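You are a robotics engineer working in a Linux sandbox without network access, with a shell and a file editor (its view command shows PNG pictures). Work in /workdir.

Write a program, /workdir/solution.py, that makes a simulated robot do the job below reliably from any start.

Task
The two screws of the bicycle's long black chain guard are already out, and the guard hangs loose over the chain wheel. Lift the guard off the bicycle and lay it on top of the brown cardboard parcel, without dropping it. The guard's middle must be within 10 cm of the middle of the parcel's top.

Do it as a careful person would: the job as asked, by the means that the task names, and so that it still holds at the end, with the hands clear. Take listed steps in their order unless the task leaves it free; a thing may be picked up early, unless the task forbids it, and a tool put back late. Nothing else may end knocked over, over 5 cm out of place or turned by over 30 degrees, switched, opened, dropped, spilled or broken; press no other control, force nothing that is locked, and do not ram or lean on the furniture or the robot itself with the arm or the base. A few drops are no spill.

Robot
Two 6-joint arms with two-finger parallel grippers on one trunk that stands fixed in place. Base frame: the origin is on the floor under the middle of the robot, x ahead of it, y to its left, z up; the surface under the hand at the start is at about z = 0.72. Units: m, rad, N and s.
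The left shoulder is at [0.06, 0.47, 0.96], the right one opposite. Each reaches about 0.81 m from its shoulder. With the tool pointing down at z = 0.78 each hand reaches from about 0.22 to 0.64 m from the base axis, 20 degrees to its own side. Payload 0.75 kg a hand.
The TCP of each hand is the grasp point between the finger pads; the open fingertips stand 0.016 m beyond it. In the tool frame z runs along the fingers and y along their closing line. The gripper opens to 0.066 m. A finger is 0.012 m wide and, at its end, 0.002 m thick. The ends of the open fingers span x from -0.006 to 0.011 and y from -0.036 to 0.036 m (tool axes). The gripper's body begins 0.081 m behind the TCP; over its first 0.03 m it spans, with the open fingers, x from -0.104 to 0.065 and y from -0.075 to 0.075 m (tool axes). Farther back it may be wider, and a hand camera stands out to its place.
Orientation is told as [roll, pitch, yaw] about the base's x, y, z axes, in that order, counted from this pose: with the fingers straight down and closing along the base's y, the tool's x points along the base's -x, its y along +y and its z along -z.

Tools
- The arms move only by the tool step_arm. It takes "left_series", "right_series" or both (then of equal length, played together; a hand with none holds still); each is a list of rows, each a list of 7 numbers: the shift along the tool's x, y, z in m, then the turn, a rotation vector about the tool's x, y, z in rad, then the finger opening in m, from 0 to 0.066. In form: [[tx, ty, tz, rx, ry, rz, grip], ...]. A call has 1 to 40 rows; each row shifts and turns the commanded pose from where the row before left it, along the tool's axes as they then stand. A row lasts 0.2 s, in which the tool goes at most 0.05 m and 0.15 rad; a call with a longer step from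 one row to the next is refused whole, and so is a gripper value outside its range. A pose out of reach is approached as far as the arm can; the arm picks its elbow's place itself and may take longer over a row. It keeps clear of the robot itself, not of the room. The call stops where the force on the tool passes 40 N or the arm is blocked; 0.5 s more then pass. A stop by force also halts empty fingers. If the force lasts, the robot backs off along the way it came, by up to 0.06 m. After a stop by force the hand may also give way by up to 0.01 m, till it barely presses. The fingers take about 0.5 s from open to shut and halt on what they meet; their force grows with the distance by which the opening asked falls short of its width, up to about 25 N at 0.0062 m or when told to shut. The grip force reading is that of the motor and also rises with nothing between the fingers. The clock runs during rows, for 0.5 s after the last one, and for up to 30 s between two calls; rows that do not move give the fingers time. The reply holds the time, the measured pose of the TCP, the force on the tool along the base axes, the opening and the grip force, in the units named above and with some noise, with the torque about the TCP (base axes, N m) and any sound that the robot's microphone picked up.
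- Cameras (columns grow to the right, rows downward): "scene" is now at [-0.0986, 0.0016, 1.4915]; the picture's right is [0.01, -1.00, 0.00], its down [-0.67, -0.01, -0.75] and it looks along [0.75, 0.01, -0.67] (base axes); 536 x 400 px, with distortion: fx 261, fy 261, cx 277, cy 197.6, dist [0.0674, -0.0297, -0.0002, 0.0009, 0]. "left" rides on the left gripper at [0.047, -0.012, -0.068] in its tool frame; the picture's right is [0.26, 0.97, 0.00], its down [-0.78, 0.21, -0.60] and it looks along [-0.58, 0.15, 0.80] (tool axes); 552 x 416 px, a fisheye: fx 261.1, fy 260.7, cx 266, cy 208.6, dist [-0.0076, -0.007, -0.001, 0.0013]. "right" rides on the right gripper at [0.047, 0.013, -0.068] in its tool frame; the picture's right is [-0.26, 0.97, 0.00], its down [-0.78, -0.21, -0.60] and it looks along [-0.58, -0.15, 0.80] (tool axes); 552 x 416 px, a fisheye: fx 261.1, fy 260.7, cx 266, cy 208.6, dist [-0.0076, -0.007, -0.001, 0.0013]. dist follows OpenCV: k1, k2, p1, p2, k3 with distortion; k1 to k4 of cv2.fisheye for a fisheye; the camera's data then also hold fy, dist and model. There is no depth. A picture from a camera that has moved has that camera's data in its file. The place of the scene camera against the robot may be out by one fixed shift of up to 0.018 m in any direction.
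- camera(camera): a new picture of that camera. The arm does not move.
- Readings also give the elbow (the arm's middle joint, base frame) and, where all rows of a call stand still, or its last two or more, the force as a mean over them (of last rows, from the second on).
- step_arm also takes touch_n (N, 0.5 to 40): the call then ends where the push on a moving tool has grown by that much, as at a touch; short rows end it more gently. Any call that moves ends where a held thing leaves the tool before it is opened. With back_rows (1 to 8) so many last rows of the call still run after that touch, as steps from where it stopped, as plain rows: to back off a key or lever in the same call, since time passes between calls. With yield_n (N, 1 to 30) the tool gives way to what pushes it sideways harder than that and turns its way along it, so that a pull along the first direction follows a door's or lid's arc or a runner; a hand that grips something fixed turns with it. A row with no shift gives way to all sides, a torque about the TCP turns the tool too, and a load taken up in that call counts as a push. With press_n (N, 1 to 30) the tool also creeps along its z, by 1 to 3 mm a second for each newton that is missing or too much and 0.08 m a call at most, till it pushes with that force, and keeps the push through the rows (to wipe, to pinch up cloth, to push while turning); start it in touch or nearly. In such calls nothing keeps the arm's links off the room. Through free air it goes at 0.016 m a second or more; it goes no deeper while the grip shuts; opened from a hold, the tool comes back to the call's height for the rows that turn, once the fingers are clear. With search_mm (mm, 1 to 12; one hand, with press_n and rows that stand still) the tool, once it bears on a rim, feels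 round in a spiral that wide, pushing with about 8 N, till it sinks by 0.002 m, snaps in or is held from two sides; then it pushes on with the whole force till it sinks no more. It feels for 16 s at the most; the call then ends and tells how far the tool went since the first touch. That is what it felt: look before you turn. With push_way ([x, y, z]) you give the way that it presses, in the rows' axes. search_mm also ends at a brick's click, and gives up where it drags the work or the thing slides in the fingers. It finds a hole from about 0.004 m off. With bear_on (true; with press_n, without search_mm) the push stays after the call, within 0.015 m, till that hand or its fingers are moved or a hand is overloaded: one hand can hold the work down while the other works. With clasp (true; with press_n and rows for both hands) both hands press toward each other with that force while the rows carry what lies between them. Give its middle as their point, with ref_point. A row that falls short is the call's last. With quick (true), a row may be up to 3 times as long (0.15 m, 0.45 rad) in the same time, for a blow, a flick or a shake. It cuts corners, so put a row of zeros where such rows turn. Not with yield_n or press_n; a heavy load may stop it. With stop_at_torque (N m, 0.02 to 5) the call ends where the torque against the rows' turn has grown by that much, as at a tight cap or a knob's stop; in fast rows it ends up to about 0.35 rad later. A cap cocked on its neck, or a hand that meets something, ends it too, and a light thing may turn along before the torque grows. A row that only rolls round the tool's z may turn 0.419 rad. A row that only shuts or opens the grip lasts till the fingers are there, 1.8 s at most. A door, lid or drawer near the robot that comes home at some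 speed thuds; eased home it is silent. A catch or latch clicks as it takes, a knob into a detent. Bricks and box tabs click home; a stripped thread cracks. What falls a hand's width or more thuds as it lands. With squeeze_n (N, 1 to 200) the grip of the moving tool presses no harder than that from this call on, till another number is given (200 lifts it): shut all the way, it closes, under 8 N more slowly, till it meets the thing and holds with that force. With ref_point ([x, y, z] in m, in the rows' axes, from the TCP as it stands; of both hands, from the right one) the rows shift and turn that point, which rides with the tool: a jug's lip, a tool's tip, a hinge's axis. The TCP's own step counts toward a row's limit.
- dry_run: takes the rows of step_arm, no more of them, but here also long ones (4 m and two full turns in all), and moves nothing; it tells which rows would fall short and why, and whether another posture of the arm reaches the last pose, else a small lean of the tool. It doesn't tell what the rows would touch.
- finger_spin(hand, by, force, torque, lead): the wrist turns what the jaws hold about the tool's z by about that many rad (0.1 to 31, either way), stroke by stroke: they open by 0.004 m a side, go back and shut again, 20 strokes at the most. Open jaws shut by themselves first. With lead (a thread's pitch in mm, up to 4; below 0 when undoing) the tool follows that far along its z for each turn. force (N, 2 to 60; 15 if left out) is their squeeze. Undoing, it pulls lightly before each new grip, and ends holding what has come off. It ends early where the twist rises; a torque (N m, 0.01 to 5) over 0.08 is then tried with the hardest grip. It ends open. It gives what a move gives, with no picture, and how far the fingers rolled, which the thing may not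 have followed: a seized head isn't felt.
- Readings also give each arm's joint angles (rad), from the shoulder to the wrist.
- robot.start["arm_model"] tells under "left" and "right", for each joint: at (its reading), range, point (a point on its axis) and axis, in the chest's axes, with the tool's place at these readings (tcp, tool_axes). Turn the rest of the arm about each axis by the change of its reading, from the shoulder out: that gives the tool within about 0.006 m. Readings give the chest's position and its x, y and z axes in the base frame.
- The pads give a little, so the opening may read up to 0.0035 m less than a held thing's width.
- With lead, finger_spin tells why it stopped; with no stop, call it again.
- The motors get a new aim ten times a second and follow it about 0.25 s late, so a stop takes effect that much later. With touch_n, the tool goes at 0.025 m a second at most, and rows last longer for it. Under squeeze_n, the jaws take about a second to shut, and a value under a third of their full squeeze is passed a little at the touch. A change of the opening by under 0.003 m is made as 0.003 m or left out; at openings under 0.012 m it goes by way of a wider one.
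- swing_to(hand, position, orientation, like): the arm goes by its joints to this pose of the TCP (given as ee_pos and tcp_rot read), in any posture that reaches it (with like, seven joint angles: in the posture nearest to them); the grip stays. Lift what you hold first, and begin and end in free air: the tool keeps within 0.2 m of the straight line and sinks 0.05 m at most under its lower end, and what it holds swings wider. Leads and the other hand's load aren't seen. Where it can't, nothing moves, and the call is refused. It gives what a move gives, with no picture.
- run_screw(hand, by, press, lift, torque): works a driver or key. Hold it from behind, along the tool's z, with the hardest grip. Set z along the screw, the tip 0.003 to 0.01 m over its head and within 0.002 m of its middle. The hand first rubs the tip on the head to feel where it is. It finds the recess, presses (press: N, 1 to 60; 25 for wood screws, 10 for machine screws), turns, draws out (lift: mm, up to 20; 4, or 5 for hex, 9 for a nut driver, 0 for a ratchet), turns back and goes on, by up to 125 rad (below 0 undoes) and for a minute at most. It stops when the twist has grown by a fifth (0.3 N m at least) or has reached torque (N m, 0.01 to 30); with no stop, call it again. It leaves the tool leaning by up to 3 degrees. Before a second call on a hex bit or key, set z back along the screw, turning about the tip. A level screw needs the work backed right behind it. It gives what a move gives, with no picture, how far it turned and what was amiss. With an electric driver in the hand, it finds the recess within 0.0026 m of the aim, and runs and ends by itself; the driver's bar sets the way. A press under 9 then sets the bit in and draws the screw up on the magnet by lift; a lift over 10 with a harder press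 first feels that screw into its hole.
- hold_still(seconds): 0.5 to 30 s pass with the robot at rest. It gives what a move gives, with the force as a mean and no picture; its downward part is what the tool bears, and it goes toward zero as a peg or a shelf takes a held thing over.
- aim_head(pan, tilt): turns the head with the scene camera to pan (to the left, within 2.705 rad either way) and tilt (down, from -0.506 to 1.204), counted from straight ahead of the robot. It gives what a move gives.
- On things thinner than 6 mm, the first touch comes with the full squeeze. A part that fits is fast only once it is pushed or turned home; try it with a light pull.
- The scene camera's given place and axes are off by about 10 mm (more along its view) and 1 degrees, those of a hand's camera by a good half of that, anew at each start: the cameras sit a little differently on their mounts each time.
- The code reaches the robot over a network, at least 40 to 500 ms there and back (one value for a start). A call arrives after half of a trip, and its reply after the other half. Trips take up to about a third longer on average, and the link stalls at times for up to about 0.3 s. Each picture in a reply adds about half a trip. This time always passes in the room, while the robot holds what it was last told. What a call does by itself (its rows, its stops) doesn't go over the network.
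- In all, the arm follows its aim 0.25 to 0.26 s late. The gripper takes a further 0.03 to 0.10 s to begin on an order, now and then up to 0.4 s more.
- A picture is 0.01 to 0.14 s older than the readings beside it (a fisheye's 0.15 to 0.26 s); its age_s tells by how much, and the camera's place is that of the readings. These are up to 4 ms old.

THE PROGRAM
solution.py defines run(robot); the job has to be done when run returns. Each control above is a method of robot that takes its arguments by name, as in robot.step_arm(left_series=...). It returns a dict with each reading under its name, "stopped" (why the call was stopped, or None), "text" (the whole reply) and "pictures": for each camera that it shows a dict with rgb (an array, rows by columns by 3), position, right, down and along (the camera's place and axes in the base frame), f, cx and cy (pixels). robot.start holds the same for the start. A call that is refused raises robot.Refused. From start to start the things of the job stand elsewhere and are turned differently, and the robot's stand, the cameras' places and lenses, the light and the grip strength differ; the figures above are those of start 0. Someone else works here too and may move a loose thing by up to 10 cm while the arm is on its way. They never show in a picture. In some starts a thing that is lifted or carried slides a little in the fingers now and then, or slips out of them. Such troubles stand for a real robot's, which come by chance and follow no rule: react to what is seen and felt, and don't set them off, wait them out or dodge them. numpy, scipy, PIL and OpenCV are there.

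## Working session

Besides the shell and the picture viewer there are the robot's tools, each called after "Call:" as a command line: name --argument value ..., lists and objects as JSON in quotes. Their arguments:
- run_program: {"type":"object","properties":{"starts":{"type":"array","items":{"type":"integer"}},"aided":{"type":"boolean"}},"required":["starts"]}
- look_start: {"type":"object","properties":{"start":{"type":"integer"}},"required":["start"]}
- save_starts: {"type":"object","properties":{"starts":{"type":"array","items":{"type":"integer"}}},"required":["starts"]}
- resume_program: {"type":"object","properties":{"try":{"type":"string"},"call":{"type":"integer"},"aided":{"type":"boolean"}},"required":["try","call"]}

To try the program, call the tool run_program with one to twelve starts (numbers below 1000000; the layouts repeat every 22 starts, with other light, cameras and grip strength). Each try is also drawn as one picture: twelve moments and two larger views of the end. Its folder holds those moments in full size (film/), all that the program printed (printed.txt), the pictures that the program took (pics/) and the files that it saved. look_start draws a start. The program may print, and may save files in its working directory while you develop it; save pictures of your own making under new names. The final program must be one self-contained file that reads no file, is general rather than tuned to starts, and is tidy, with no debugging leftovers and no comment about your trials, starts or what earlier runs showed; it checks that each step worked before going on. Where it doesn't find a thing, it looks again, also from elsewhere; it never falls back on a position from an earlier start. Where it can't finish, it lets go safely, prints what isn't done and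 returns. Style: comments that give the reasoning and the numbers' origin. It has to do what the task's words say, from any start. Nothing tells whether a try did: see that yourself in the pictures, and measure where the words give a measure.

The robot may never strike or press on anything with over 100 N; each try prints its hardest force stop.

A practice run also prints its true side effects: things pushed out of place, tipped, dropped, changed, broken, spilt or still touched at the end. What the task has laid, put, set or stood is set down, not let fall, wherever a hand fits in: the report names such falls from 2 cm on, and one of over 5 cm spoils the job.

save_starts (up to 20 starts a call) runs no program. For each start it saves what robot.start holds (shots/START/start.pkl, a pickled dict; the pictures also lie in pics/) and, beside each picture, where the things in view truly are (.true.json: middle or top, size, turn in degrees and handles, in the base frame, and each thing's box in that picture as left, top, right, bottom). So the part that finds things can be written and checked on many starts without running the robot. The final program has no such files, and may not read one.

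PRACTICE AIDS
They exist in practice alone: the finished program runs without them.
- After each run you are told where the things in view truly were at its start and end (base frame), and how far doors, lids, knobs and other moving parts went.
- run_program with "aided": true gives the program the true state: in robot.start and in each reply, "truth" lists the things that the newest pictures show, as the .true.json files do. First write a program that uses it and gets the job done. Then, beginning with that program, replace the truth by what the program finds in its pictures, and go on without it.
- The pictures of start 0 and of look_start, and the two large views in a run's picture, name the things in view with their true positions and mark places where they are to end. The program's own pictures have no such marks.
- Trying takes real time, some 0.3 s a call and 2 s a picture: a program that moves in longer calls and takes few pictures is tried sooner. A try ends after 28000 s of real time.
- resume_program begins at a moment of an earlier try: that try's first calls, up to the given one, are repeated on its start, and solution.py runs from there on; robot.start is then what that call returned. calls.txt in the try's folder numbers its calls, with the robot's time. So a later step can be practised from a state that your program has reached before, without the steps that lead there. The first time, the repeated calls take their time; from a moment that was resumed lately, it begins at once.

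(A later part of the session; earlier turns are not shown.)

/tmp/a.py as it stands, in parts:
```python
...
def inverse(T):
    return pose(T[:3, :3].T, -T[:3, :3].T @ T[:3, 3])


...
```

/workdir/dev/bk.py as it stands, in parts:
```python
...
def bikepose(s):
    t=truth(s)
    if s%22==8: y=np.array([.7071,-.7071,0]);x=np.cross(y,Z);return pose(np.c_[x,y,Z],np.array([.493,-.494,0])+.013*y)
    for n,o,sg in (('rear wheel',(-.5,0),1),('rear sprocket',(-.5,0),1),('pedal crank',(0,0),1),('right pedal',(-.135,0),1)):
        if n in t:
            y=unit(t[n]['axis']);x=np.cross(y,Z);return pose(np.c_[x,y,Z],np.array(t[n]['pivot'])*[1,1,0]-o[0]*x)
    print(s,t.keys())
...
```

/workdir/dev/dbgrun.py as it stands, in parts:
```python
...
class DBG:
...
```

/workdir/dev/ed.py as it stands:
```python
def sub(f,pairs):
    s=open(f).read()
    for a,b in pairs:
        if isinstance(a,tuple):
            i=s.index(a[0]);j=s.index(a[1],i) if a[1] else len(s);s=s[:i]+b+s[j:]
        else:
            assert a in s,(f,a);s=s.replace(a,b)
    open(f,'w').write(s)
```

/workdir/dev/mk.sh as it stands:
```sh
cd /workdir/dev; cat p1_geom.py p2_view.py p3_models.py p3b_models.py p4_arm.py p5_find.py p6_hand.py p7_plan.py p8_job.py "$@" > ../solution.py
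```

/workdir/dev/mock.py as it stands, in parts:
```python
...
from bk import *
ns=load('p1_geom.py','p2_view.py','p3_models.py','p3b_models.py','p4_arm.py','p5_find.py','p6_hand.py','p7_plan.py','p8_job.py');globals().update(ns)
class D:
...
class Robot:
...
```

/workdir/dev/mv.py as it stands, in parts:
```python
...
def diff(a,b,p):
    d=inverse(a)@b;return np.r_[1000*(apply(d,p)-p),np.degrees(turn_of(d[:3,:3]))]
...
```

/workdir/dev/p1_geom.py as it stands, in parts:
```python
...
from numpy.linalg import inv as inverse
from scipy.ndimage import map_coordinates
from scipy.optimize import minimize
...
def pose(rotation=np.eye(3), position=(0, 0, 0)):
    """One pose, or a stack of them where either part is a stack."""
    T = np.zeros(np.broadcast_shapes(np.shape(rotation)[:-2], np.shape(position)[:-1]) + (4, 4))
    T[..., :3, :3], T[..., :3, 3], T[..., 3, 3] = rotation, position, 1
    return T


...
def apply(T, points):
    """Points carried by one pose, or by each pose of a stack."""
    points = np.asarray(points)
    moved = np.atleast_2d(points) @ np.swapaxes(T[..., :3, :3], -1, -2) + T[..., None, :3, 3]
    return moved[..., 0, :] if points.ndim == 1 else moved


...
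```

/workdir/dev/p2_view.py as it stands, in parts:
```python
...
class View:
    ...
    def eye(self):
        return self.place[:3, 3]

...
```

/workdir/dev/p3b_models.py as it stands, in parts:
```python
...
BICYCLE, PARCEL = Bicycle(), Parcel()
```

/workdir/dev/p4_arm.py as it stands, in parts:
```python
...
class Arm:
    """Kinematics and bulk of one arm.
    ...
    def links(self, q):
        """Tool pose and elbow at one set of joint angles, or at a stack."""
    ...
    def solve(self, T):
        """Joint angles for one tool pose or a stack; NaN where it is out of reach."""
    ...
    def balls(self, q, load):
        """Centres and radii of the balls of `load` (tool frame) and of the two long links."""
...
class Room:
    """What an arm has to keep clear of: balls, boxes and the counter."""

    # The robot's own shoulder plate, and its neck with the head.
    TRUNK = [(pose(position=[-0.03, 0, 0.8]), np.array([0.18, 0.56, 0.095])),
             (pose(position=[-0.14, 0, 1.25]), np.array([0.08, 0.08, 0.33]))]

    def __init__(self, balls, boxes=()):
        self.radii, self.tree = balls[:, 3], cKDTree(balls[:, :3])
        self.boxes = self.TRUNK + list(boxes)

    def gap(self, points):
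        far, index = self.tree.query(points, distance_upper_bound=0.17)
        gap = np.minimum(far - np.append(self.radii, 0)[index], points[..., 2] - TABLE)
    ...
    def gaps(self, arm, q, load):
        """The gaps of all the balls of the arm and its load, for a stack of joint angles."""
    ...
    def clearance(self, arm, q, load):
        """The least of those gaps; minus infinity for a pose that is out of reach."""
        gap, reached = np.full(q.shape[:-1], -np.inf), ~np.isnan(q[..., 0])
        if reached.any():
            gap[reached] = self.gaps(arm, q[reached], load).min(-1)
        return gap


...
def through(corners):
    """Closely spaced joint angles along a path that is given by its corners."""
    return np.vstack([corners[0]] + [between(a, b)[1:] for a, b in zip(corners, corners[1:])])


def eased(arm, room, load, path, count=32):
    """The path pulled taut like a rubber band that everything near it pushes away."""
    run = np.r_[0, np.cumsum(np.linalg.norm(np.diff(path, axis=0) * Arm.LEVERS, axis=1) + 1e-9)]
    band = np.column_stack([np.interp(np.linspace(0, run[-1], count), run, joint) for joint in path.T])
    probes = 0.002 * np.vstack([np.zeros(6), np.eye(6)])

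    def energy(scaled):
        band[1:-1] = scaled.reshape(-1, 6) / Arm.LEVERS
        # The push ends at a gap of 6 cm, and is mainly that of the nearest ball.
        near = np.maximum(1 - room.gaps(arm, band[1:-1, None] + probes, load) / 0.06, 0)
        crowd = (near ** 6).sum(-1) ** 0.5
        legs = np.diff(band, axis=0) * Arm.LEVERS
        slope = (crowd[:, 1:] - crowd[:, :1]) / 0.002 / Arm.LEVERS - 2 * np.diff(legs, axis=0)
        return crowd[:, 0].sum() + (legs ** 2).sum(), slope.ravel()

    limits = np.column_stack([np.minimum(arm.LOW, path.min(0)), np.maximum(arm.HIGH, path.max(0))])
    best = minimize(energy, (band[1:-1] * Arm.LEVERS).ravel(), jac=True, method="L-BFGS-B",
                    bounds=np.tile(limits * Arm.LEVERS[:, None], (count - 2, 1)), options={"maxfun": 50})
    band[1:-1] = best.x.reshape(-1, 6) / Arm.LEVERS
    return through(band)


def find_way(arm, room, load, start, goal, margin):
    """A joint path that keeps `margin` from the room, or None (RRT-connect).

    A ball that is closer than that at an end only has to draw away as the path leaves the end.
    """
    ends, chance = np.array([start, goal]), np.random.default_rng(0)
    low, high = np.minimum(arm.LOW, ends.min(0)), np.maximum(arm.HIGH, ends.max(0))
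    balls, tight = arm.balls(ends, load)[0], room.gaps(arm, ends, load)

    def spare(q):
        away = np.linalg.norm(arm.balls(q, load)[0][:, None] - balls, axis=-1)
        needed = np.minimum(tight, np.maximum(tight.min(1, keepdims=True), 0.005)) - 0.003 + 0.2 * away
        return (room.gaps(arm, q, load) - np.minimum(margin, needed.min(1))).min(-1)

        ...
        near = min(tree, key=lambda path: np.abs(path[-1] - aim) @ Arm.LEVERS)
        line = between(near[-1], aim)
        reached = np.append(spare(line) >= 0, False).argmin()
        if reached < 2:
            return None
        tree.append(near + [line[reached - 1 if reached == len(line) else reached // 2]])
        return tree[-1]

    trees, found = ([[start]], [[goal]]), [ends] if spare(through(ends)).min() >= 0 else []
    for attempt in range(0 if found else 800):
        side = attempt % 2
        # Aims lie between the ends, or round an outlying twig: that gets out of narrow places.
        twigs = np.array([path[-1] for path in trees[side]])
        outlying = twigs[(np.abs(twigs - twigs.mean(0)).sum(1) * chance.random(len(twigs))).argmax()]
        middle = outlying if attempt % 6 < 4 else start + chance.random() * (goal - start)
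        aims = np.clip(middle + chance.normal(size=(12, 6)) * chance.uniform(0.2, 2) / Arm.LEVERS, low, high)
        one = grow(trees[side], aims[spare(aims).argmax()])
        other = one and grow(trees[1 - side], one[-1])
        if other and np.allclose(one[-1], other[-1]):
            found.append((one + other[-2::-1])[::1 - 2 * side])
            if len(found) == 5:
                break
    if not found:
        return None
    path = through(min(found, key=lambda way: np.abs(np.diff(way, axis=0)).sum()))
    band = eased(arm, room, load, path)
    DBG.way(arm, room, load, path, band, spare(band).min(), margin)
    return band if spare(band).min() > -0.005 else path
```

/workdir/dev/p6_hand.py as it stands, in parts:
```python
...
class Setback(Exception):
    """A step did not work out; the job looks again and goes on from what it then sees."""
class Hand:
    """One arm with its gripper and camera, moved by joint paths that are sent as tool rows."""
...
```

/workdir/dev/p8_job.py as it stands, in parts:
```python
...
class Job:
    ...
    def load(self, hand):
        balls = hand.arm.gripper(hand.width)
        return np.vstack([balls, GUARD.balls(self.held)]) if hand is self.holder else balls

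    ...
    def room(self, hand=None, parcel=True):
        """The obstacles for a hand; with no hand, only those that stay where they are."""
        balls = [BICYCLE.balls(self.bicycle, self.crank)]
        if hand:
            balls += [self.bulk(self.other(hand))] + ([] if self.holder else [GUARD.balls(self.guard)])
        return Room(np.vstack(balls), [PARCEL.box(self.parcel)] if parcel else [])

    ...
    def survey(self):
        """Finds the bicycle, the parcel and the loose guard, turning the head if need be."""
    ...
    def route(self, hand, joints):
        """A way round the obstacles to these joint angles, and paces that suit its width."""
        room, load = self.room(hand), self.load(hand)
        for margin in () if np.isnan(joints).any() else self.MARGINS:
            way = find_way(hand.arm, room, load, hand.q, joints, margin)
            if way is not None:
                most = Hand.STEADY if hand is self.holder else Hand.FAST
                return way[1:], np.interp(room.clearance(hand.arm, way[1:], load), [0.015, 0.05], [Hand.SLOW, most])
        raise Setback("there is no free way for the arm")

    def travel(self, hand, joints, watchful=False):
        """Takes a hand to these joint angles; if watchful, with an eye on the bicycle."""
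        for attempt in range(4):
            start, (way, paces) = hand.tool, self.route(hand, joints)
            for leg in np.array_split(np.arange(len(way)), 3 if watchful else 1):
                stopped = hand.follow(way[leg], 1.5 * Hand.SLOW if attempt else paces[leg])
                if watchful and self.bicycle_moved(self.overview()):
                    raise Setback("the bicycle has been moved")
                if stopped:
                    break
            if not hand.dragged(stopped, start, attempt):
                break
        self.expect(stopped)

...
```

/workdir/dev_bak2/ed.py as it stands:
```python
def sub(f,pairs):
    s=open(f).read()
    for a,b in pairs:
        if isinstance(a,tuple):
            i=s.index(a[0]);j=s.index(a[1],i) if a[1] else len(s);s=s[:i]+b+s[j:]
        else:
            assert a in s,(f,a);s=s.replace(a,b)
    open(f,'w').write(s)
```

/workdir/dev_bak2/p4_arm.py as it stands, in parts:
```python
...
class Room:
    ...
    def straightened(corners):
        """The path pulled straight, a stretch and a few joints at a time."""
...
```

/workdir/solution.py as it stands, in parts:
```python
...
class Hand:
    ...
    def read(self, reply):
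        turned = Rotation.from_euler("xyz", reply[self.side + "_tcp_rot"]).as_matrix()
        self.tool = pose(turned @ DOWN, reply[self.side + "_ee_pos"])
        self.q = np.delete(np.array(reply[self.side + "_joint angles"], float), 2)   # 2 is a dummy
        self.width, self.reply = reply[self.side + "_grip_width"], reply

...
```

```bash
cd /workdir/dev; cat > l7.py <<'EOF'
from pl import *
for n in map(int,sys.argv[1:]):
    rb=Robot(n);job=ns['Job'](rb);job.survey();h=job.hands[0];room=job.room(h);load=job.load(h)
    q=h.arm.solve(job.guard@ns['EDGE'].looks[0,50]);t=time.time()
    way,p=job.route(h,q);print(time.time()-t,len(way));Bi=inverse(job.bicycle)
    g=room.gaps(h.arm,way,load)
    for i in list(range(0,24,3))+list(range(24,len(way),8)):
        T=Bi@h.arm.links(way[i])[0];print(i,np.round(1000*T[:3,3]).astype(int),np.round(way[i],2),int(1000*g[i].min()),g[i].argmin())
EOF
OMP_NUM_THREADS=1 python3 l7.py 7 29
```

```text
(m22 -11/17 L50 > -16/15 L20 sp-24) 10.333022356033325 497
0 [-533 -103  757] [0.25 0.24 2.53 0.01 0.38 0.22] -8 19
3 [-526 -106  758] [0.26 0.24 2.54 0.06 0.35 0.15] -8 17
6 [-542 -106  753] [0.22 0.23 2.6  0.11 0.28 0.08] -5 19
9 [-559 -106  750] [0.17 0.22 2.67 0.17 0.2  0.02] -6 19
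12 [-555 -114  755] [ 0.21  0.19  2.68  0.2   0.2  -0.06] 10 19
15 [-551 -118  763] [ 0.22  0.14  2.7   0.28  0.2  -0.13] 5 19
18 [-551 -115  776] [ 0.2   0.07  2.73  0.35  0.2  -0.1 ] 7 19
21 [-553 -111  785] [ 0.16  0.01  2.75  0.41  0.2  -0.03] 1 19
24 [-553 -117  785] [ 0.16  0.01  2.75  0.48  0.24 -0.12] 2 19
32 [-549 -134  787] [ 0.15  0.02  2.73  0.66  0.34 -0.35] 7 19
40 [-543 -139  794] [ 0.21 -0.04  2.78  0.74  0.26 -0.47] 4 19
48 [-553 -132  786] [ 0.15 -0.    2.8   0.92  0.22 -0.65] 18 20
56 [-544 -131  783] [ 0.15  0.03  2.79  1.16  0.22 -0.83] 11 19
64 [-518 -145  792] [ 0.2   0.03  2.77  1.38  0.28 -0.96] 8 19
72 [-511 -163  799] [ 0.21  0.02  2.8   1.62  0.37 -0.97] 21 19
80 [-491 -183  826] [ 0.21 -0.04  2.85  1.84  0.55 -0.93] 25 20
88 [-464 -198  875] [ 0.22 -0.12  2.89  2.05  0.78 -0.86] 27 18
96 [-457 -210  907] [ 0.19 -0.1   2.92  2.1   1.02 -0.8 ] 25 14
104 [-454 -215  942] [ 0.16 -0.1   2.94  2.14  1.22 -0.93] 20 19
112 [-454 -211  980] [ 0.17 -0.11  2.97  2.25  1.4  -1.16] 17 19
120 [-461 -202 1017] [ 0.17 -0.12  2.99  2.36  1.59 -1.39] 24 19
128 [-474 -233 1030] [ 0.17 -0.15  3.    2.21  1.66 -1.62] 25 19
136 [-497 -275 1031] [ 0.16 -0.19  3.    1.98  1.7  -1.85] 25 21
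144 [-472 -283 1016] [ 0.29 -0.21  2.93  2.04  1.5  -1.84] 31 19
152 [-444 -292 1008] [ 0.43 -0.24  2.85  2.1   1.28 -1.83] 38 19
160 [-443 -312 1022] [ 0.53 -0.28  2.82  2.14  1.25 -2.07] 45 19
168 [-447 -342 1037] [ 0.64 -0.33  2.78  2.11  1.2  -2.31] 63 21
176 [-456 -379 1046] [ 0.77 -0.38  2.71  2.02  1.09 -2.54] 63 17
184 [-485 -427 1066] [ 0.9  -0.43  2.6   1.78  1.08 -2.75] 63 17
192 [-519 -461 1082] [ 1.04 -0.47  2.48  1.55  1.07 -2.95] 63 17
200 [-513 -477 1134] [ 1.11 -0.5   2.45  1.79  1.02 -2.92] 63 17
208 [-510 -484 1185] [ 1.19 -0.53  2.43  2.02  0.98 -2.89] 63 17
216 [-510 -483 1231] [ 1.27 -0.55  2.4   2.26  0.93 -2.86] 63 17
224 [-495 -472 1251] [ 1.3  -0.54  2.4   2.49  0.92 -2.88] 63 17
232 [-469 -454 1252] [ 1.3  -0.51  2.41  2.72  0.94 -2.91] 63 17
240 [-442 -431 1245] [ 1.31 -0.47  2.43  2.95  0.95 -2.95] 63 17
248 [-378 -439 1219] [ 1.24 -0.26  2.32  2.95  1.   -2.72] 63 17
256 [-314 -438 1180] [ 1.18 -0.04  2.2   2.95  1.05 -2.48] 63 17
264 [-255 -428 1128] [ 1.11  0.18  2.09  2.95  1.1  -2.25] 63 17
272 [-227 -409 1095] [ 1.06  0.32  2.04  2.95  1.22 -2.07] 63 17
280 [-249 -386 1108] [ 1.03  0.33  2.09  2.95  1.45 -1.97] 63 17
288 [-232 -363 1177] [ 0.97  0.22  1.98  2.93  1.28 -1.74] 63 17
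296 [-229 -334 1251] [ 0.91  0.11  1.88  2.9   1.11 -1.51] 63 17
304 [-241 -303 1327] [ 0.85  0.    1.78  2.88  0.94 -1.28] 63 17
312 [-227 -289 1305] [ 0.83 -0.03  1.79  2.84  0.74 -1.05] 63 17
320 [-202 -288 1176] [ 0.84  0.01  1.92  2.79  0.5  -0.82] 63 17
328 [-212 -281 1062] [ 0.84  0.05  2.04  2.72  0.3  -0.62] 63 17
336 [-207 -285 1063] [ 0.83  0.06  2.    2.49  0.27 -0.66] 63 17
344 [-203 -285 1062] [ 0.82  0.07  1.96  2.25  0.25 -0.71] 63 17
352 [-198 -281 1060] [ 0.81  0.09  1.93  2.02  0.23 -0.75] 63 17
360 [-193 -275 1060] [ 0.8   0.1   1.89  1.78  0.21 -0.79] 63 17
368 [-199 -297 1038] [ 0.82  0.12  1.89  1.56  0.27 -0.73] 63 17
376 [-243 -363  978] [ 0.89  0.17  1.96  1.36  0.46 -0.51] 63 17
384 [-287 -373  949] [ 0.87  0.16  2.    1.14  0.64 -0.37] 63 17
392 [-328 -347  936] [ 0.8   0.13  2.02  0.9   0.82 -0.29] 63 17
400 [-374 -310  923] [ 0.73  0.09  2.04  0.67  1.01 -0.21] 51 22
408 [-425 -265  915] [ 0.66  0.06  2.07  0.44  1.19 -0.12] 34 22
416 [-410 -197  925] [0.59 0.05 1.99 0.2  1.19 0.05] 23 22
424 [-392 -176  973] [0.61 0.02 1.85 0.07 1.3  0.12] 40 14
432 [-340 -156 1008] [ 0.66  0.07  1.66 -0.11  1.29  0.21] 32 14
440 [-292 -165 1072] [ 0.75  0.11  1.44 -0.23  1.31  0.34] 58 14
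448 [-261 -215 1166] [ 0.86  0.09  1.2  -0.24  1.32  0.5 ] 63 17
456 [-235 -266 1273] [ 0.96  0.1   0.96 -0.25  1.21  0.69] 63 17
464 [-210 -230 1227] [ 0.95  0.15  1.07 -0.49  1.14  0.76] 63 17
472 [-191 -201 1188] [ 0.95  0.2   1.18 -0.73  1.06  0.82] 63 17
480 [-176 -181 1153] [ 0.95  0.25  1.29 -0.97  0.98  0.88] 63 17
488 [-161 -172 1119] [ 0.95  0.3   1.4  -1.21  0.91  0.95] 63 17
496 [-149 -173 1080] [ 0.94  0.35  1.51 -1.45  0.83  1.01] 59 0
(m22 -13/8 L39 > -13/21 L23 sp-0) 15.522223949432373 237
0 [-553 -106  758] [0.25 0.24 2.54 0.03 0.4  0.22] -10 19
3 [-565 -121  759] [0.24 0.22 2.56 0.11 0.45 0.14] -2 19
6 [-576 -137  761] [0.24 0.21 2.59 0.2  0.49 0.07] 6 19
9 [-581 -150  764] [0.23 0.2  2.61 0.29 0.53 0.01] 19 19
12 [-578 -157  767] [ 0.23  0.18  2.62  0.37  0.54 -0.03] 20 19
15 [-574 -164  771] [ 0.22  0.17  2.62  0.46  0.55 -0.07] 20 19
18 [-569 -170  774] [ 0.22  0.16  2.63  0.54  0.56 -0.11] 20 20
21 [-563 -175  780] [ 0.21  0.14  2.64  0.63  0.58 -0.16] 14 19
24 [-555 -180  787] [ 0.19  0.12  2.65  0.72  0.6  -0.2 ] 13 19
32 [-536 -189  814] [ 0.13  0.04  2.67  0.95  0.7  -0.4 ] 13 19
40 [-522 -202  845] [ 0.05 -0.02  2.72  1.18  0.85 -0.58] 24 20
48 [-511 -211  885] [-0.03 -0.1   2.8   1.39  1.02 -0.78] 28 19
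56 [-511 -227  932] [-0.09 -0.2   2.87  1.48  1.23 -1.  ] 25 19
64 [-526 -262  976] [-0.07 -0.29  2.89  1.45  1.45 -1.19] 24 19
72 [-540 -287 1027] [-0.02 -0.4   2.86  1.47  1.66 -1.4 ] 39 21
80 [-535 -291 1081] [ 0.05 -0.48  2.79  1.62  1.75 -1.55] 22 19
88 [-512 -291 1139] [ 0.18 -0.52  2.66  1.8   1.69 -1.61] 50 19
96 [-505 -333 1157] [ 0.38 -0.5   2.47  1.67  1.61 -1.63] 47 16
104 [-465 -360 1170] [ 0.57 -0.44  2.28  1.59  1.39 -1.64] 53 17
112 [-443 -371 1160] [ 0.65 -0.39  2.15  1.4   1.28 -1.63] 63 17
120 [-431 -365 1130] [ 0.68 -0.34  2.07  1.17  1.23 -1.58] 63 17
128 [-424 -356 1095] [ 0.73 -0.28  2.01  0.94  1.22 -1.44] 63 17
136 [-415 -346 1066] [ 0.79 -0.22  1.95  0.72  1.2  -1.26] 63 17
144 [-400 -335 1051] [ 0.84 -0.17  1.89  0.54  1.17 -1.04] 63 17
152 [-374 -305 1047] [ 0.84 -0.12  1.82  0.35  1.13 -0.8 ] 63 17
160 [-359 -282 1044] [ 0.83 -0.08  1.77  0.23  1.14 -0.58] 63 17
168 [-347 -268 1046] [ 0.84 -0.04  1.71  0.12  1.16 -0.35] 63 17
176 [-333 -261 1054] [ 0.87 -0.    1.63  0.02  1.19 -0.12] 63 17
184 [-314 -253 1067] [ 0.89  0.04  1.55 -0.08  1.21  0.1 ] 63 17
192 [-282 -231 1080] [ 0.89  0.1   1.45 -0.22  1.18  0.33] 63 17
200 [-252 -189 1082] [ 0.87  0.17  1.4  -0.44  1.13  0.53] 63 17
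208 [-228 -163 1088] [ 0.88  0.23  1.37 -0.66  1.08  0.66] 63 17
216 [-207 -155 1095] [ 0.9   0.28  1.36 -0.88  1.03  0.76] 63 17
224 [-183 -159 1096] [ 0.93  0.32  1.38 -1.1   0.95  0.87] 63 17
232 [-163 -168 1080] [ 0.94  0.37  1.44 -1.33  0.87  0.96] 59 0
```

```bash
cd /workdir/dev; cat > e1.py <<'EOF'
from ed import sub
sub('p4_arm.py',[(('def eased(','def find_way('),'''def eased(arm, room, load, path, count=36):
    """The path made shorter, where a stretch counts up to 25-fold for passing close to things."""
    def toll(q):
        near = np.maximum(1 - room.gaps(arm, q, load) / 0.06, 0)
        return 1 + 25 * (near ** 9).sum(-1) ** (1 / 3)      # mainly that of the nearest ball

    def energy(inner):
        band[1:-1] = inner.reshape(-1, 6) / scale
        weights = toll(band[:, None] + 0.002 * np.eye(7, 6, -1)) ** 2
        legs = np.diff(band, axis=0) * Arm.LEVERS
        squares, stiffness = (legs ** 2).sum(1), weights[1:, 0] + weights[:-1, 0]
        slope = ((weights[1:-1, 1:] - weights[1:-1, :1]) / 0.002 * (squares[1:] + squares[:-1])[:, None]
                 - 2 * np.diff(stiffness[:, None] * legs, axis=0) * Arm.LEVERS)
        return stiffness @ squares, (slope / scale).ravel()

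    run = np.r_[0, np.cumsum(np.linalg.norm(np.diff(path, axis=0) * Arm.LEVERS, axis=1) * toll(path[1:]) + 1e-9)]
    band = np.column_stack([np.interp(np.linspace(0, run[-1], count), run, joint) for joint in path.T])
    scale = toll(band[1:-1])[:, None] * Arm.LEVERS
    limits = np.minimum(arm.LOW, path.min(0)) * scale, np.maximum(arm.HIGH, path.max(0)) * scale
    best = minimize(energy, (band[1:-1] * scale).ravel(), jac=True, method="L-BFGS-B",
                    bounds=np.reshape(limits, (2, -1)).T, options={"maxfun": 25})
    band[1:-1] = best.x.reshape(-1, 6) / scale
    return through(band)


'''),(('    band = eased(arm, room, load, path)',None),'''    first = path
    for _ in range(4):
        band = eased(arm, room, load, path)
        if spare(band).min() < -0.005:      # it has jumped over something thin
            break
        path, settled = band, len(band) > 0.95 * len(path) and room.clearance(arm, band, load).min() > 0.03
        if settled:
            break
    DBG.way(arm, room, load, first, path, spare(band).min(), margin)
    return path
''')])
EOF
python3 e1.py; sed -i 's/range(24,len(way),8)/range(24,len(way),16)/' l7.py; W=1 OMP_NUM_THREADS=1 python3 l7.py 7 29
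```

```text
(m22 -11/17 L50 > -11/17 L50 sp-9) 11.827210187911987 497
0 [-533 -103  757] [0.25 0.24 2.53 0.01 0.38 0.22] -8 19
3 [-526 -106  758] [0.26 0.24 2.54 0.06 0.35 0.15] -8 17
6 [-542 -106  753] [0.22 0.23 2.6  0.11 0.28 0.08] -5 19
9 [-559 -106  750] [0.17 0.22 2.67 0.17 0.2  0.02] -6 19
12 [-555 -114  755] [ 0.21  0.19  2.68  0.2   0.2  -0.06] 10 19
15 [-551 -118  763] [ 0.22  0.14  2.7   0.28  0.2  -0.13] 5 19
18 [-551 -115  776] [ 0.2   0.07  2.73  0.35  0.2  -0.1 ] 7 19
21 [-553 -111  785] [ 0.16  0.01  2.75  0.41  0.2  -0.03] 1 19
24 [-553 -117  785] [ 0.16  0.01  2.75  0.48  0.24 -0.12] 2 19
40 [-543 -139  794] [ 0.21 -0.04  2.78  0.74  0.26 -0.47] 4 19
56 [-544 -131  783] [ 0.15  0.03  2.79  1.16  0.22 -0.83] 11 19
72 [-511 -163  799] [ 0.21  0.02  2.8   1.62  0.37 -0.97] 21 19
88 [-464 -198  875] [ 0.22 -0.12  2.89  2.05  0.78 -0.86] 27 18
104 [-454 -215  942] [ 0.16 -0.1   2.94  2.14  1.22 -0.93] 20 19
120 [-461 -202 1017] [ 0.17 -0.12  2.99  2.36  1.59 -1.39] 24 19
136 [-497 -275 1031] [ 0.16 -0.19  3.    1.98  1.7  -1.85] 25 21
152 [-444 -292 1008] [ 0.43 -0.24  2.85  2.1   1.28 -1.83] 38 19
168 [-447 -342 1037] [ 0.64 -0.33  2.78  2.11  1.2  -2.31] 63 21
184 [-485 -427 1066] [ 0.9  -0.43  2.6   1.78  1.08 -2.75] 63 17
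200 [-513 -477 1134] [ 1.11 -0.5   2.45  1.79  1.02 -2.92] 63 17
216 [-510 -483 1231] [ 1.27 -0.55  2.4   2.26  0.93 -2.86] 63 17
232 [-469 -454 1252] [ 1.3  -0.51  2.41  2.72  0.94 -2.91] 63 17
248 [-378 -439 1219] [ 1.24 -0.26  2.32  2.95  1.   -2.72] 63 17
264 [-255 -428 1128] [ 1.11  0.18  2.09  2.95  1.1  -2.25] 63 17
280 [-249 -386 1108] [ 1.03  0.33  2.09  2.95  1.45 -1.97] 63 17
296 [-229 -334 1251] [ 0.91  0.11  1.88  2.9   1.11 -1.51] 63 17
312 [-227 -289 1305] [ 0.83 -0.03  1.79  2.84  0.74 -1.05] 63 17
328 [-212 -281 1062] [ 0.84  0.05  2.04  2.72  0.3  -0.62] 63 17
344 [-203 -285 1062] [ 0.82  0.07  1.96  2.25  0.25 -0.71] 63 17
360 [-193 -275 1060] [ 0.8   0.1   1.89  1.78  0.21 -0.79] 63 17
376 [-243 -363  978] [ 0.89  0.17  1.96  1.36  0.46 -0.51] 63 17
392 [-328 -347  936] [ 0.8   0.13  2.02  0.9   0.82 -0.29] 63 17
408 [-425 -265  915] [ 0.66  0.06  2.07  0.44  1.19 -0.12] 34 22
424 [-392 -176  973] [0.61 0.02 1.85 0.07 1.3  0.12] 40 14
440 [-292 -165 1072] [ 0.75  0.11  1.44 -0.23  1.31  0.34] 58 14
456 [-235 -266 1273] [ 0.96  0.1   0.96 -0.25  1.21  0.69] 63 17
472 [-191 -201 1188] [ 0.95  0.2   1.18 -0.73  1.06  0.82] 63 17
488 [-161 -172 1119] [ 0.95  0.3   1.4  -1.21  0.91  0.95] 63 17
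(m22 -13/8 L39 > -13/11 L25 sp-1) 17.9659686088562 258
0 [-553 -106  757] [0.25 0.24 2.53 0.01 0.4  0.24] -9 19
3 [-569 -122  757] [0.27 0.24 2.55 0.04 0.47 0.23] 2 19
6 [-582 -139  760] [0.29 0.23 2.57 0.08 0.54 0.24] 13 17
9 [-585 -155  764] [0.31 0.21 2.58 0.15 0.57 0.22] 10 19
12 [-577 -159  765] [0.31 0.2  2.59 0.23 0.55 0.17] 8 19
15 [-572 -156  765] [0.29 0.2  2.59 0.28 0.52 0.1 ] 9 19
18 [-572 -148  763] [0.26 0.2  2.59 0.28 0.5  0.01] 12 19
21 [-572 -142  763] [ 0.23  0.21  2.59  0.29  0.49 -0.06] 13 19
24 [-571 -138  762] [ 0.21  0.21  2.59  0.3   0.49 -0.15] 13 19
40 [-543 -135  762] [ 0.2   0.22  2.58  0.57  0.4  -0.46] 5 19
56 [-533 -136  771] [ 0.25  0.14  2.68  0.97  0.23 -0.58] 13 19
72 [-527 -181  814] [ 0.15 -0.01  2.76  1.26  0.56 -0.62] 16 19
88 [-510 -204  879] [-0.03 -0.09  2.79  1.39  0.99 -0.73] 25 19
104 [-512 -217  971] [-0.2  -0.19  2.87  1.51  1.45 -1.05] 33 19
120 [-551 -264 1062] [-0.18 -0.36  2.88  1.51  1.88 -1.46] 40 21
136 [-532 -310 1118] [ 0.18 -0.52  2.61  1.57  1.75 -1.6 ] 41 17
152 [-478 -350 1141] [ 0.51 -0.46  2.33  1.48  1.43 -1.43] 47 17
168 [-448 -348 1076] [ 0.66 -0.28  2.1   1.    1.32 -1.09] 63 17
184 [-409 -314 1037] [ 0.75 -0.14  1.91  0.58  1.25 -0.66] 63 17
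200 [-359 -267 1026] [ 0.81 -0.02  1.74  0.19  1.2  -0.19] 63 17
216 [-301 -220 1033] [ 0.86  0.1   1.59 -0.22  1.13  0.25] 63 17
232 [-247 -171 1038] [ 0.9   0.21  1.54 -0.7   1.01  0.55] 57 0
248 [-187 -162 1059] [ 0.93  0.33  1.5  -1.18  0.89  0.84] 48 0
```

```bash
cd /workdir/dev; cat > e1.py <<'EOF'
from ed import sub
sub('p4_arm.py',[(('def eased(','def find_way('),'''def crowding(gaps):
    """How near things are: 0 from a gap of 6 cm on, 1 at a touch, and mainly the nearest ball's."""
    return (np.maximum(1 - gaps / 0.06, 0) ** 6).sum(-1) ** 0.5


def way_out(arm, room, load, start):
    """Out of a tight spot by steps of some 5 mm, always going on from the roomiest so far."""
    chance, paths = np.random.default_rng(0), np.tile(start, (20, 1, 1))
    while paths.shape[1] < 80 and room.clearance(arm, paths[0, -1], load) < 0.035:
        paths = np.repeat(paths, 15, axis=0)
        tips = np.clip(paths[:, -1] + chance.normal(size=(len(paths), 6)) * 0.04 / Arm.LEVERS, arm.LOW, arm.HIGH)
        paths = np.concatenate([paths, tips[:, None]], 1)[crowding(room.gaps(arm, tips, load)).argsort()[:20]]
    return np.vstack([start, gaussian_filter1d(paths[0], 1.5, axis=0, mode="nearest")])


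def eased(arm, room, load, path, count=40):
    """The path pulled taut like a rubber band that everything near it pushes away."""
    run = np.r_[0, np.cumsum(np.linalg.norm(np.diff(path, axis=0) * Arm.LEVERS, axis=1) + 1e-9)]
    band = np.column_stack([np.interp(np.linspace(0, run[-1], count), run, joint) for joint in path.T])

    def energy(inner):
        band[1:-1] = inner.reshape(-1, 6) / Arm.LEVERS
        crowd = crowding(room.gaps(arm, band[1:-1, None] + 0.002 * np.eye(7, 6, -1), load))
        legs = np.diff(band, axis=0) * Arm.LEVERS
        slope = (crowd[:, 1:] - crowd[:, :1]) / 0.002 / Arm.LEVERS - 2 * np.diff(legs, axis=0)
        return crowd[:, 0].sum() + (legs ** 2).sum(), slope.ravel()

    limits = np.column_stack([np.minimum(arm.LOW, path.min(0)), np.maximum(arm.HIGH, path.max(0))])
    best = minimize(energy, (band[1:-1] * Arm.LEVERS).ravel(), jac=True, method="L-BFGS-B",
                    bounds=np.tile(limits * Arm.LEVERS[:, None], (count - 2, 1)), options={"maxfun": 50})
    band[1:-1] = best.x.reshape(-1, 6) / Arm.LEVERS
    return through(band)


'''),(('    first = path',None),'''    band = eased(arm, room, load, path)
    DBG.way(arm, room, load, path, band, spare(band).min(), margin)
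    return band if spare(band).min() > -0.005 else path     # a band can jump over something thin
''')])
sub('p1_geom.py',[("import map_coordinates","import gaussian_filter1d, map_coordinates")])
sub('p8_job.py',[(('        room, load = self.room(hand), self.load(hand)\n        for margin','        raise Setback("there is no free'),'''        arm, room, load = hand.arm, self.room(hand), self.load(hand)
        out = way_out(arm, room, load, hand.q) if room.clearance(arm, hand.q, load) < 0.005 else hand.q[None]
        for margin in () if np.isnan(joints).any() else self.MARGINS:
            way = find_way(arm, room, load, out[-1], joints, margin)
            if way is not None:
                way, most = np.vstack([out[1:], way[1:]]), Hand.STEADY if hand is self.holder else Hand.FAST
                return way, np.interp(room.clearance(arm, way, load), [0.015, 0.05], [Hand.SLOW, most])
''')])
EOF
python3 e1.py; sed -i 's/range(0,24,3))+list(range(24,len(way),16)/range(0,80,5))+list(range(80,len(way),30)/' l7.py; W=1 OMP_NUM_THREADS=1 python3 l7.py 7 29
```

```text
(m22 22/26 L34 > 10/26 L15 sp-12) 17.381463527679443 485
0 [-539 -105  757] [ 0.25  0.24  2.54 -0.    0.4   0.23] -7 19
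5 [-591 -128  755] [ 0.22  0.24  2.61 -0.02  0.51  0.18] 12 19
10 [-603 -124  761] [ 0.2   0.2   2.64 -0.08  0.52  0.14] 17 19
15 [-596 -118  766] [ 0.19  0.15  2.66 -0.09  0.48  0.1 ] 15 19
20 [-593 -114  768] [ 0.18  0.12  2.69 -0.09  0.41  0.09] 15 19
25 [-589 -111  771] [ 0.18  0.09  2.71 -0.1   0.37  0.12] 14 19
30 [-572 -107  777] [ 0.19  0.05  2.74 -0.05  0.24  0.16] 14 19
35 [-566 -107  784] [ 0.19  0.01  2.76 -0.01  0.21  0.21] 17 19
40 [-560 -104  794] [ 0.19 -0.05  2.77  0.02  0.21  0.24] 21 19
45 [-563 -104  800] [ 0.18 -0.09  2.78  0.01  0.23  0.27] 23 19
50 [-564 -101  800] [ 0.18 -0.09  2.78 -0.04  0.22  0.31] 24 19
55 [-562 -102  800] [ 0.19 -0.09  2.78 -0.03  0.21  0.32] 24 19
60 [-565 -104  799] [ 0.19 -0.09  2.79 -0.06  0.2   0.34] 25 19
65 [-565 -101  799] [ 0.18 -0.09  2.78 -0.07  0.21  0.33] 24 19
70 [-564 -101  801] [ 0.18 -0.1   2.79 -0.06  0.2   0.34] 24 19
75 [-565 -103  800] [ 0.19 -0.1   2.79 -0.06  0.21  0.34] 25 19
80 [-565 -107  799] [ 0.2  -0.09  2.78 -0.03  0.24  0.37] 25 20
110 [-530 -175  852] [ 0.29 -0.29  2.7   0.51  0.62  0.6 ] 27 10
140 [-480 -232  883] [ 0.46 -0.27  2.63  0.82  0.67  1.29] 22 3
170 [-419 -369  962] [ 0.8  -0.11  2.27  1.03  0.97  1.72] 62 21
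200 [-453 -444  980] [ 1.08 -0.02  2.03  0.77  1.18  1.55] 63 17
230 [-318 -350 1155] [ 0.98 -0.19  1.66  0.25  0.91  0.71] 63 17
260 [-387 -401 1008] [1.17 0.08 1.65 0.16 1.35 0.34] 63 17
290 [-352 -365  980] [1.04 0.12 1.71 0.2  1.19 0.92] 63 17
320 [-192 -353 1112] [1.   0.09 1.66 0.08 0.29 1.14] 63 17
350 [-155 -311 1074] [0.92 0.21 1.62 0.11 0.2  0.36] 63 17
380 [-131 -287 1041] [ 0.89  0.31  1.57 -0.13  0.2  -0.31] 63 17
410 [-111 -329 1106] [ 1.    0.33  1.44 -1.02  0.2  -0.42] 63 17
440 [-106 -392 1163] [ 1.12  0.36  1.33 -1.66  0.26 -0.28] 63 17
470 [-123 -395 1117] [ 1.2   0.38  1.41 -1.57  0.49  0.61] 63 17
(m12 12/18 L58 > 8/31 L24 sp-4) 19.8952054977417 349
0 [-556 -105  757] [ 0.25  0.24  2.53 -0.01  0.41  0.24] -9 19
5 [-600 -127  759] [ 0.24  0.22  2.59 -0.02  0.53  0.14] 18 19
10 [-612 -130  768] [ 0.23  0.19  2.6  -0.03  0.61  0.1 ] 19 19
15 [-621 -127  770] [ 0.2   0.19  2.6  -0.06  0.64  0.03] 21 19
20 [-621 -129  769] [ 0.18  0.2   2.6  -0.02  0.65 -0.03] 21 20
25 [-619 -131  772] [ 0.17  0.19  2.59  0.02  0.66 -0.08] 21 19
30 [-613 -137  770] [ 0.16  0.2   2.59  0.1   0.66 -0.13] 21 19
35 [-614 -140  771] [ 0.15  0.21  2.58  0.13  0.68 -0.18] 22 19
40 [-616 -143  772] [ 0.15  0.23  2.56  0.13  0.73 -0.15] 23 20
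45 [-616 -144  773] [ 0.15  0.22  2.56  0.14  0.74 -0.16] 22 20
50 [-614 -147  773] [ 0.15  0.23  2.55  0.16  0.75 -0.17] 23 20
55 [-613 -146  773] [ 0.15  0.24  2.55  0.16  0.75 -0.16] 23 19
60 [-614 -140  772] [ 0.15  0.23  2.56  0.12  0.73 -0.16] 23 19
65 [-617 -140  771] [ 0.15  0.23  2.56  0.11  0.73 -0.16] 24 19
70 [-613 -142  771] [ 0.15  0.23  2.56  0.14  0.72 -0.17] 23 19
75 [-616 -140  771] [ 0.15  0.23  2.56  0.12  0.72 -0.17] 23 19
80 [-613 -143  774] [ 0.15  0.22  2.56  0.15  0.73 -0.16] 16 19
110 [-516 -217  892] [ 0.16 -0.24  2.65  0.96  0.95  0.27] 30 19
140 [-535 -382 1055] [ 0.59 -0.37  2.63  1.52  1.51  0.06] 63 17
170 [-444 -411 1157] [ 0.9  -0.31  2.47  2.21  1.26 -0.77] 63 17
200 [-370 -460 1199] [ 1.08 -0.21  2.14  2.24  0.83 -1.61] 63 17
230 [-285 -376 1229] [ 0.96 -0.19  1.87  1.77  0.36 -1.84] 63 17
260 [-261 -339 1125] [ 0.88 -0.08  1.85  1.02  0.42 -1.02] 63 17
290 [-262 -338 1045] [ 0.96  0.05  1.75  0.23  0.6  -0.16] 63 17
320 [-221 -254 1013] [ 0.99  0.22  1.64 -0.63  0.71  0.5 ] 63 17
```

```bash
cd /workdir/dev; cat > e1.py <<'EOF'
from ed import sub
sub('p4_arm.py',[("    trees, found = ([[start]], [[goal]]), [ends]",'''    def straightened(path):
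        """The path pulled straight, a stretch and a few joints at a time."""
        for _ in range(100):
            i, j = np.sort(np.clip(chance.integers(-10, len(path) + 10, 2), 0, len(path) - 1))
            stretch = np.where(chance.random(6) < 0.5, np.linspace(path[i], path[j], j - i + 1), path[i:j + 1])
            if spare(stretch[::2]).min() >= 0:
                path[i:j + 1] = stretch
        return path

    trees, found = ([[start]], [[goal]]), [ends]'''),
("    band = eased(arm","    path = path if found[0] is ends else straightened(path)\n    band = eased(arm"),
("""    # The robot's own shoulder plate, and its neck with the head.
    TRUNK = [(pose(position=[-0.03, 0, 0.8]), np.array([0.18, 0.56, 0.095])),""","""    # The robot's own shoulder plate, and its neck with the head. No camera's error is in
    # their places, so they are entered 1 cm small and get that much less of a margin.
    TRUNK = [(pose(position=[-0.03, 0, 0.8]), np.array([0.17, 0.55, 0.085])),"""),("np.array([0.08, 0.08, 0.33])","np.array([0.07, 0.07, 0.32])")])
EOF
python3 e1.py; cat > l7.py <<'EOF'
from pl import *
wo=ns['way_out']
for n in map(int,sys.argv[1:]):
    rb=Robot(n);job=ns['Job'](rb);job.survey();h=job.hands[0];load=job.load(h);B=bikepose(n);true=Room(BICYCLE.balls(B));true.boxes=[]
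    print(n,'err',np.round(1000*(apply(inverse(B),apply(job.bicycle,[-.47,-.1,.9]))-[-.47,-.1,.9])))
    q=h.arm.solve(job.guard@ns['EDGE'].looks[0,50])
    for use in (1,0):
        ns['way_out']=wo if use else (lambda a,r,l,s:s[None]);t=time.time()
        way,p=job.route(h,q);g=true.clearance(h.arm,way,load);T=h.arm.links(way)[0][:,:3,3];run=np.cumsum(np.linalg.norm(np.diff(T,axis=0),axis=1))
        print(use,f'{time.time()-t:.0f}s',len(way),[int(1000*g[1:][(run>a)&(run<=b)].min()) for a,b in zip([0,.02,.04,.08,.12,.2,.3],[.02,.04,.08,.12,.2,.3,9])])
EOF
export OMP_NUM_THREADS=1; (W=1 python3 l7.py 7 29 205 > /tmp/a.txt & W=1 python3 l7.py 227 249 >/tmp/b.txt; wait); cat /tmp/a.txt /tmp/b.txt
```

```text
7 err [ -7. -13.  -0.]
(m12 12/18 L20 > 9/20 L18 sp-3) 1 23s 271 [5, 6, 10, 16, 15, 17, 35]
(m33 -11/15 L29 > -11/21 L24 sp-4) 0 6s 301 [6, 10, 12, 15, 14, 27, 32]
29 err [  9. -14.   0.]
(m22 22/26 L15 > 28/30 L13 sp6) 1 14s 255 [3, 1, 1, 9, 9, 17, 24]
(m33 -13/7 L21 > -13/21 L17 sp-0) 0 7s 183 [3, 3, 4, 7, 18, 25, 47]
205 err [-8. 16.  0.]
(m33 30/36 L13 > 32/37 L10 sp-1) 1 4s 160 [2, 5, 10, 11, 17, 19, 34]
(m33 -9/15 L13 > -9/26 L12 sp1) 0 3s 147 [1, 3, 5, 4, 7, 18, 20]
227 err [16. 12.  0.]
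(m33 33/34 L13 > 36/40 L12 sp3) 1 3s 174 [0, 4, 12, 15, 23, 23, 28]
(m33 1/16 L21 > 3/33 L19 sp3) 0 4s 192 [3, 5, 11, 13, 15, 13, 16]
249 err [-5. -2.  0.]
(m22 22/24 L15 > 22/28 L14 sp0) 1 15s 247 [5, 9, 14, 21, 23, 23, 32]
(m22 -6/24 L16 > -6/26 L15 sp2) 0 11s 194 [7, 11, 15, 22, 29, 35, 37]
```

```bash
cd /workdir/dev; cat > e1.py <<'EOF'
from ed import sub
sub('p4_arm.py',[(('def crowding(','def eased('),''),("        crowd = crowding(room.gaps(arm, band[1:-1, None] + 0.002 * np.eye(7, 6, -1), load))\n",
"""        gaps = room.gaps(arm, band[1:-1, None] + 0.002 * np.eye(7, 6, -1), load)
        crowd = (np.maximum(1 - gaps / 0.06, 0) ** 6).sum(-1) ** 0.5    # mainly the nearest ball's
""")])
sub('p1_geom.py',[("import gaussian_filter1d, map_coordinates","import map_coordinates")])
sub('p8_job.py',[("        out = way_out(arm, room, load, hand.q) if room.clearance(arm, hand.q, load) < 0.005 else hand.q[None]\n",""),("out[-1], joints","hand.q, joints"),
("way, most = np.vstack([out[1:], way[1:]]), Hand.STEADY","most = Hand.STEADY"),("return way, np.interp(room.clearance(arm, way, load)","return way[1:], np.interp(room.clearance(arm, way[1:], load)"),
("np.array_split(np.arange(len(way)), 3 if watchful else 1)","np.array_split(np.arange(len(way)), min(3, len(way)) if watchful else 1)")])
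EOF
python3 e1.py; sh mk.sh dbgrun.py; python3 -c "import ast;ast.parse(open('../solution.py').read())"
```

```text
(no output)
```

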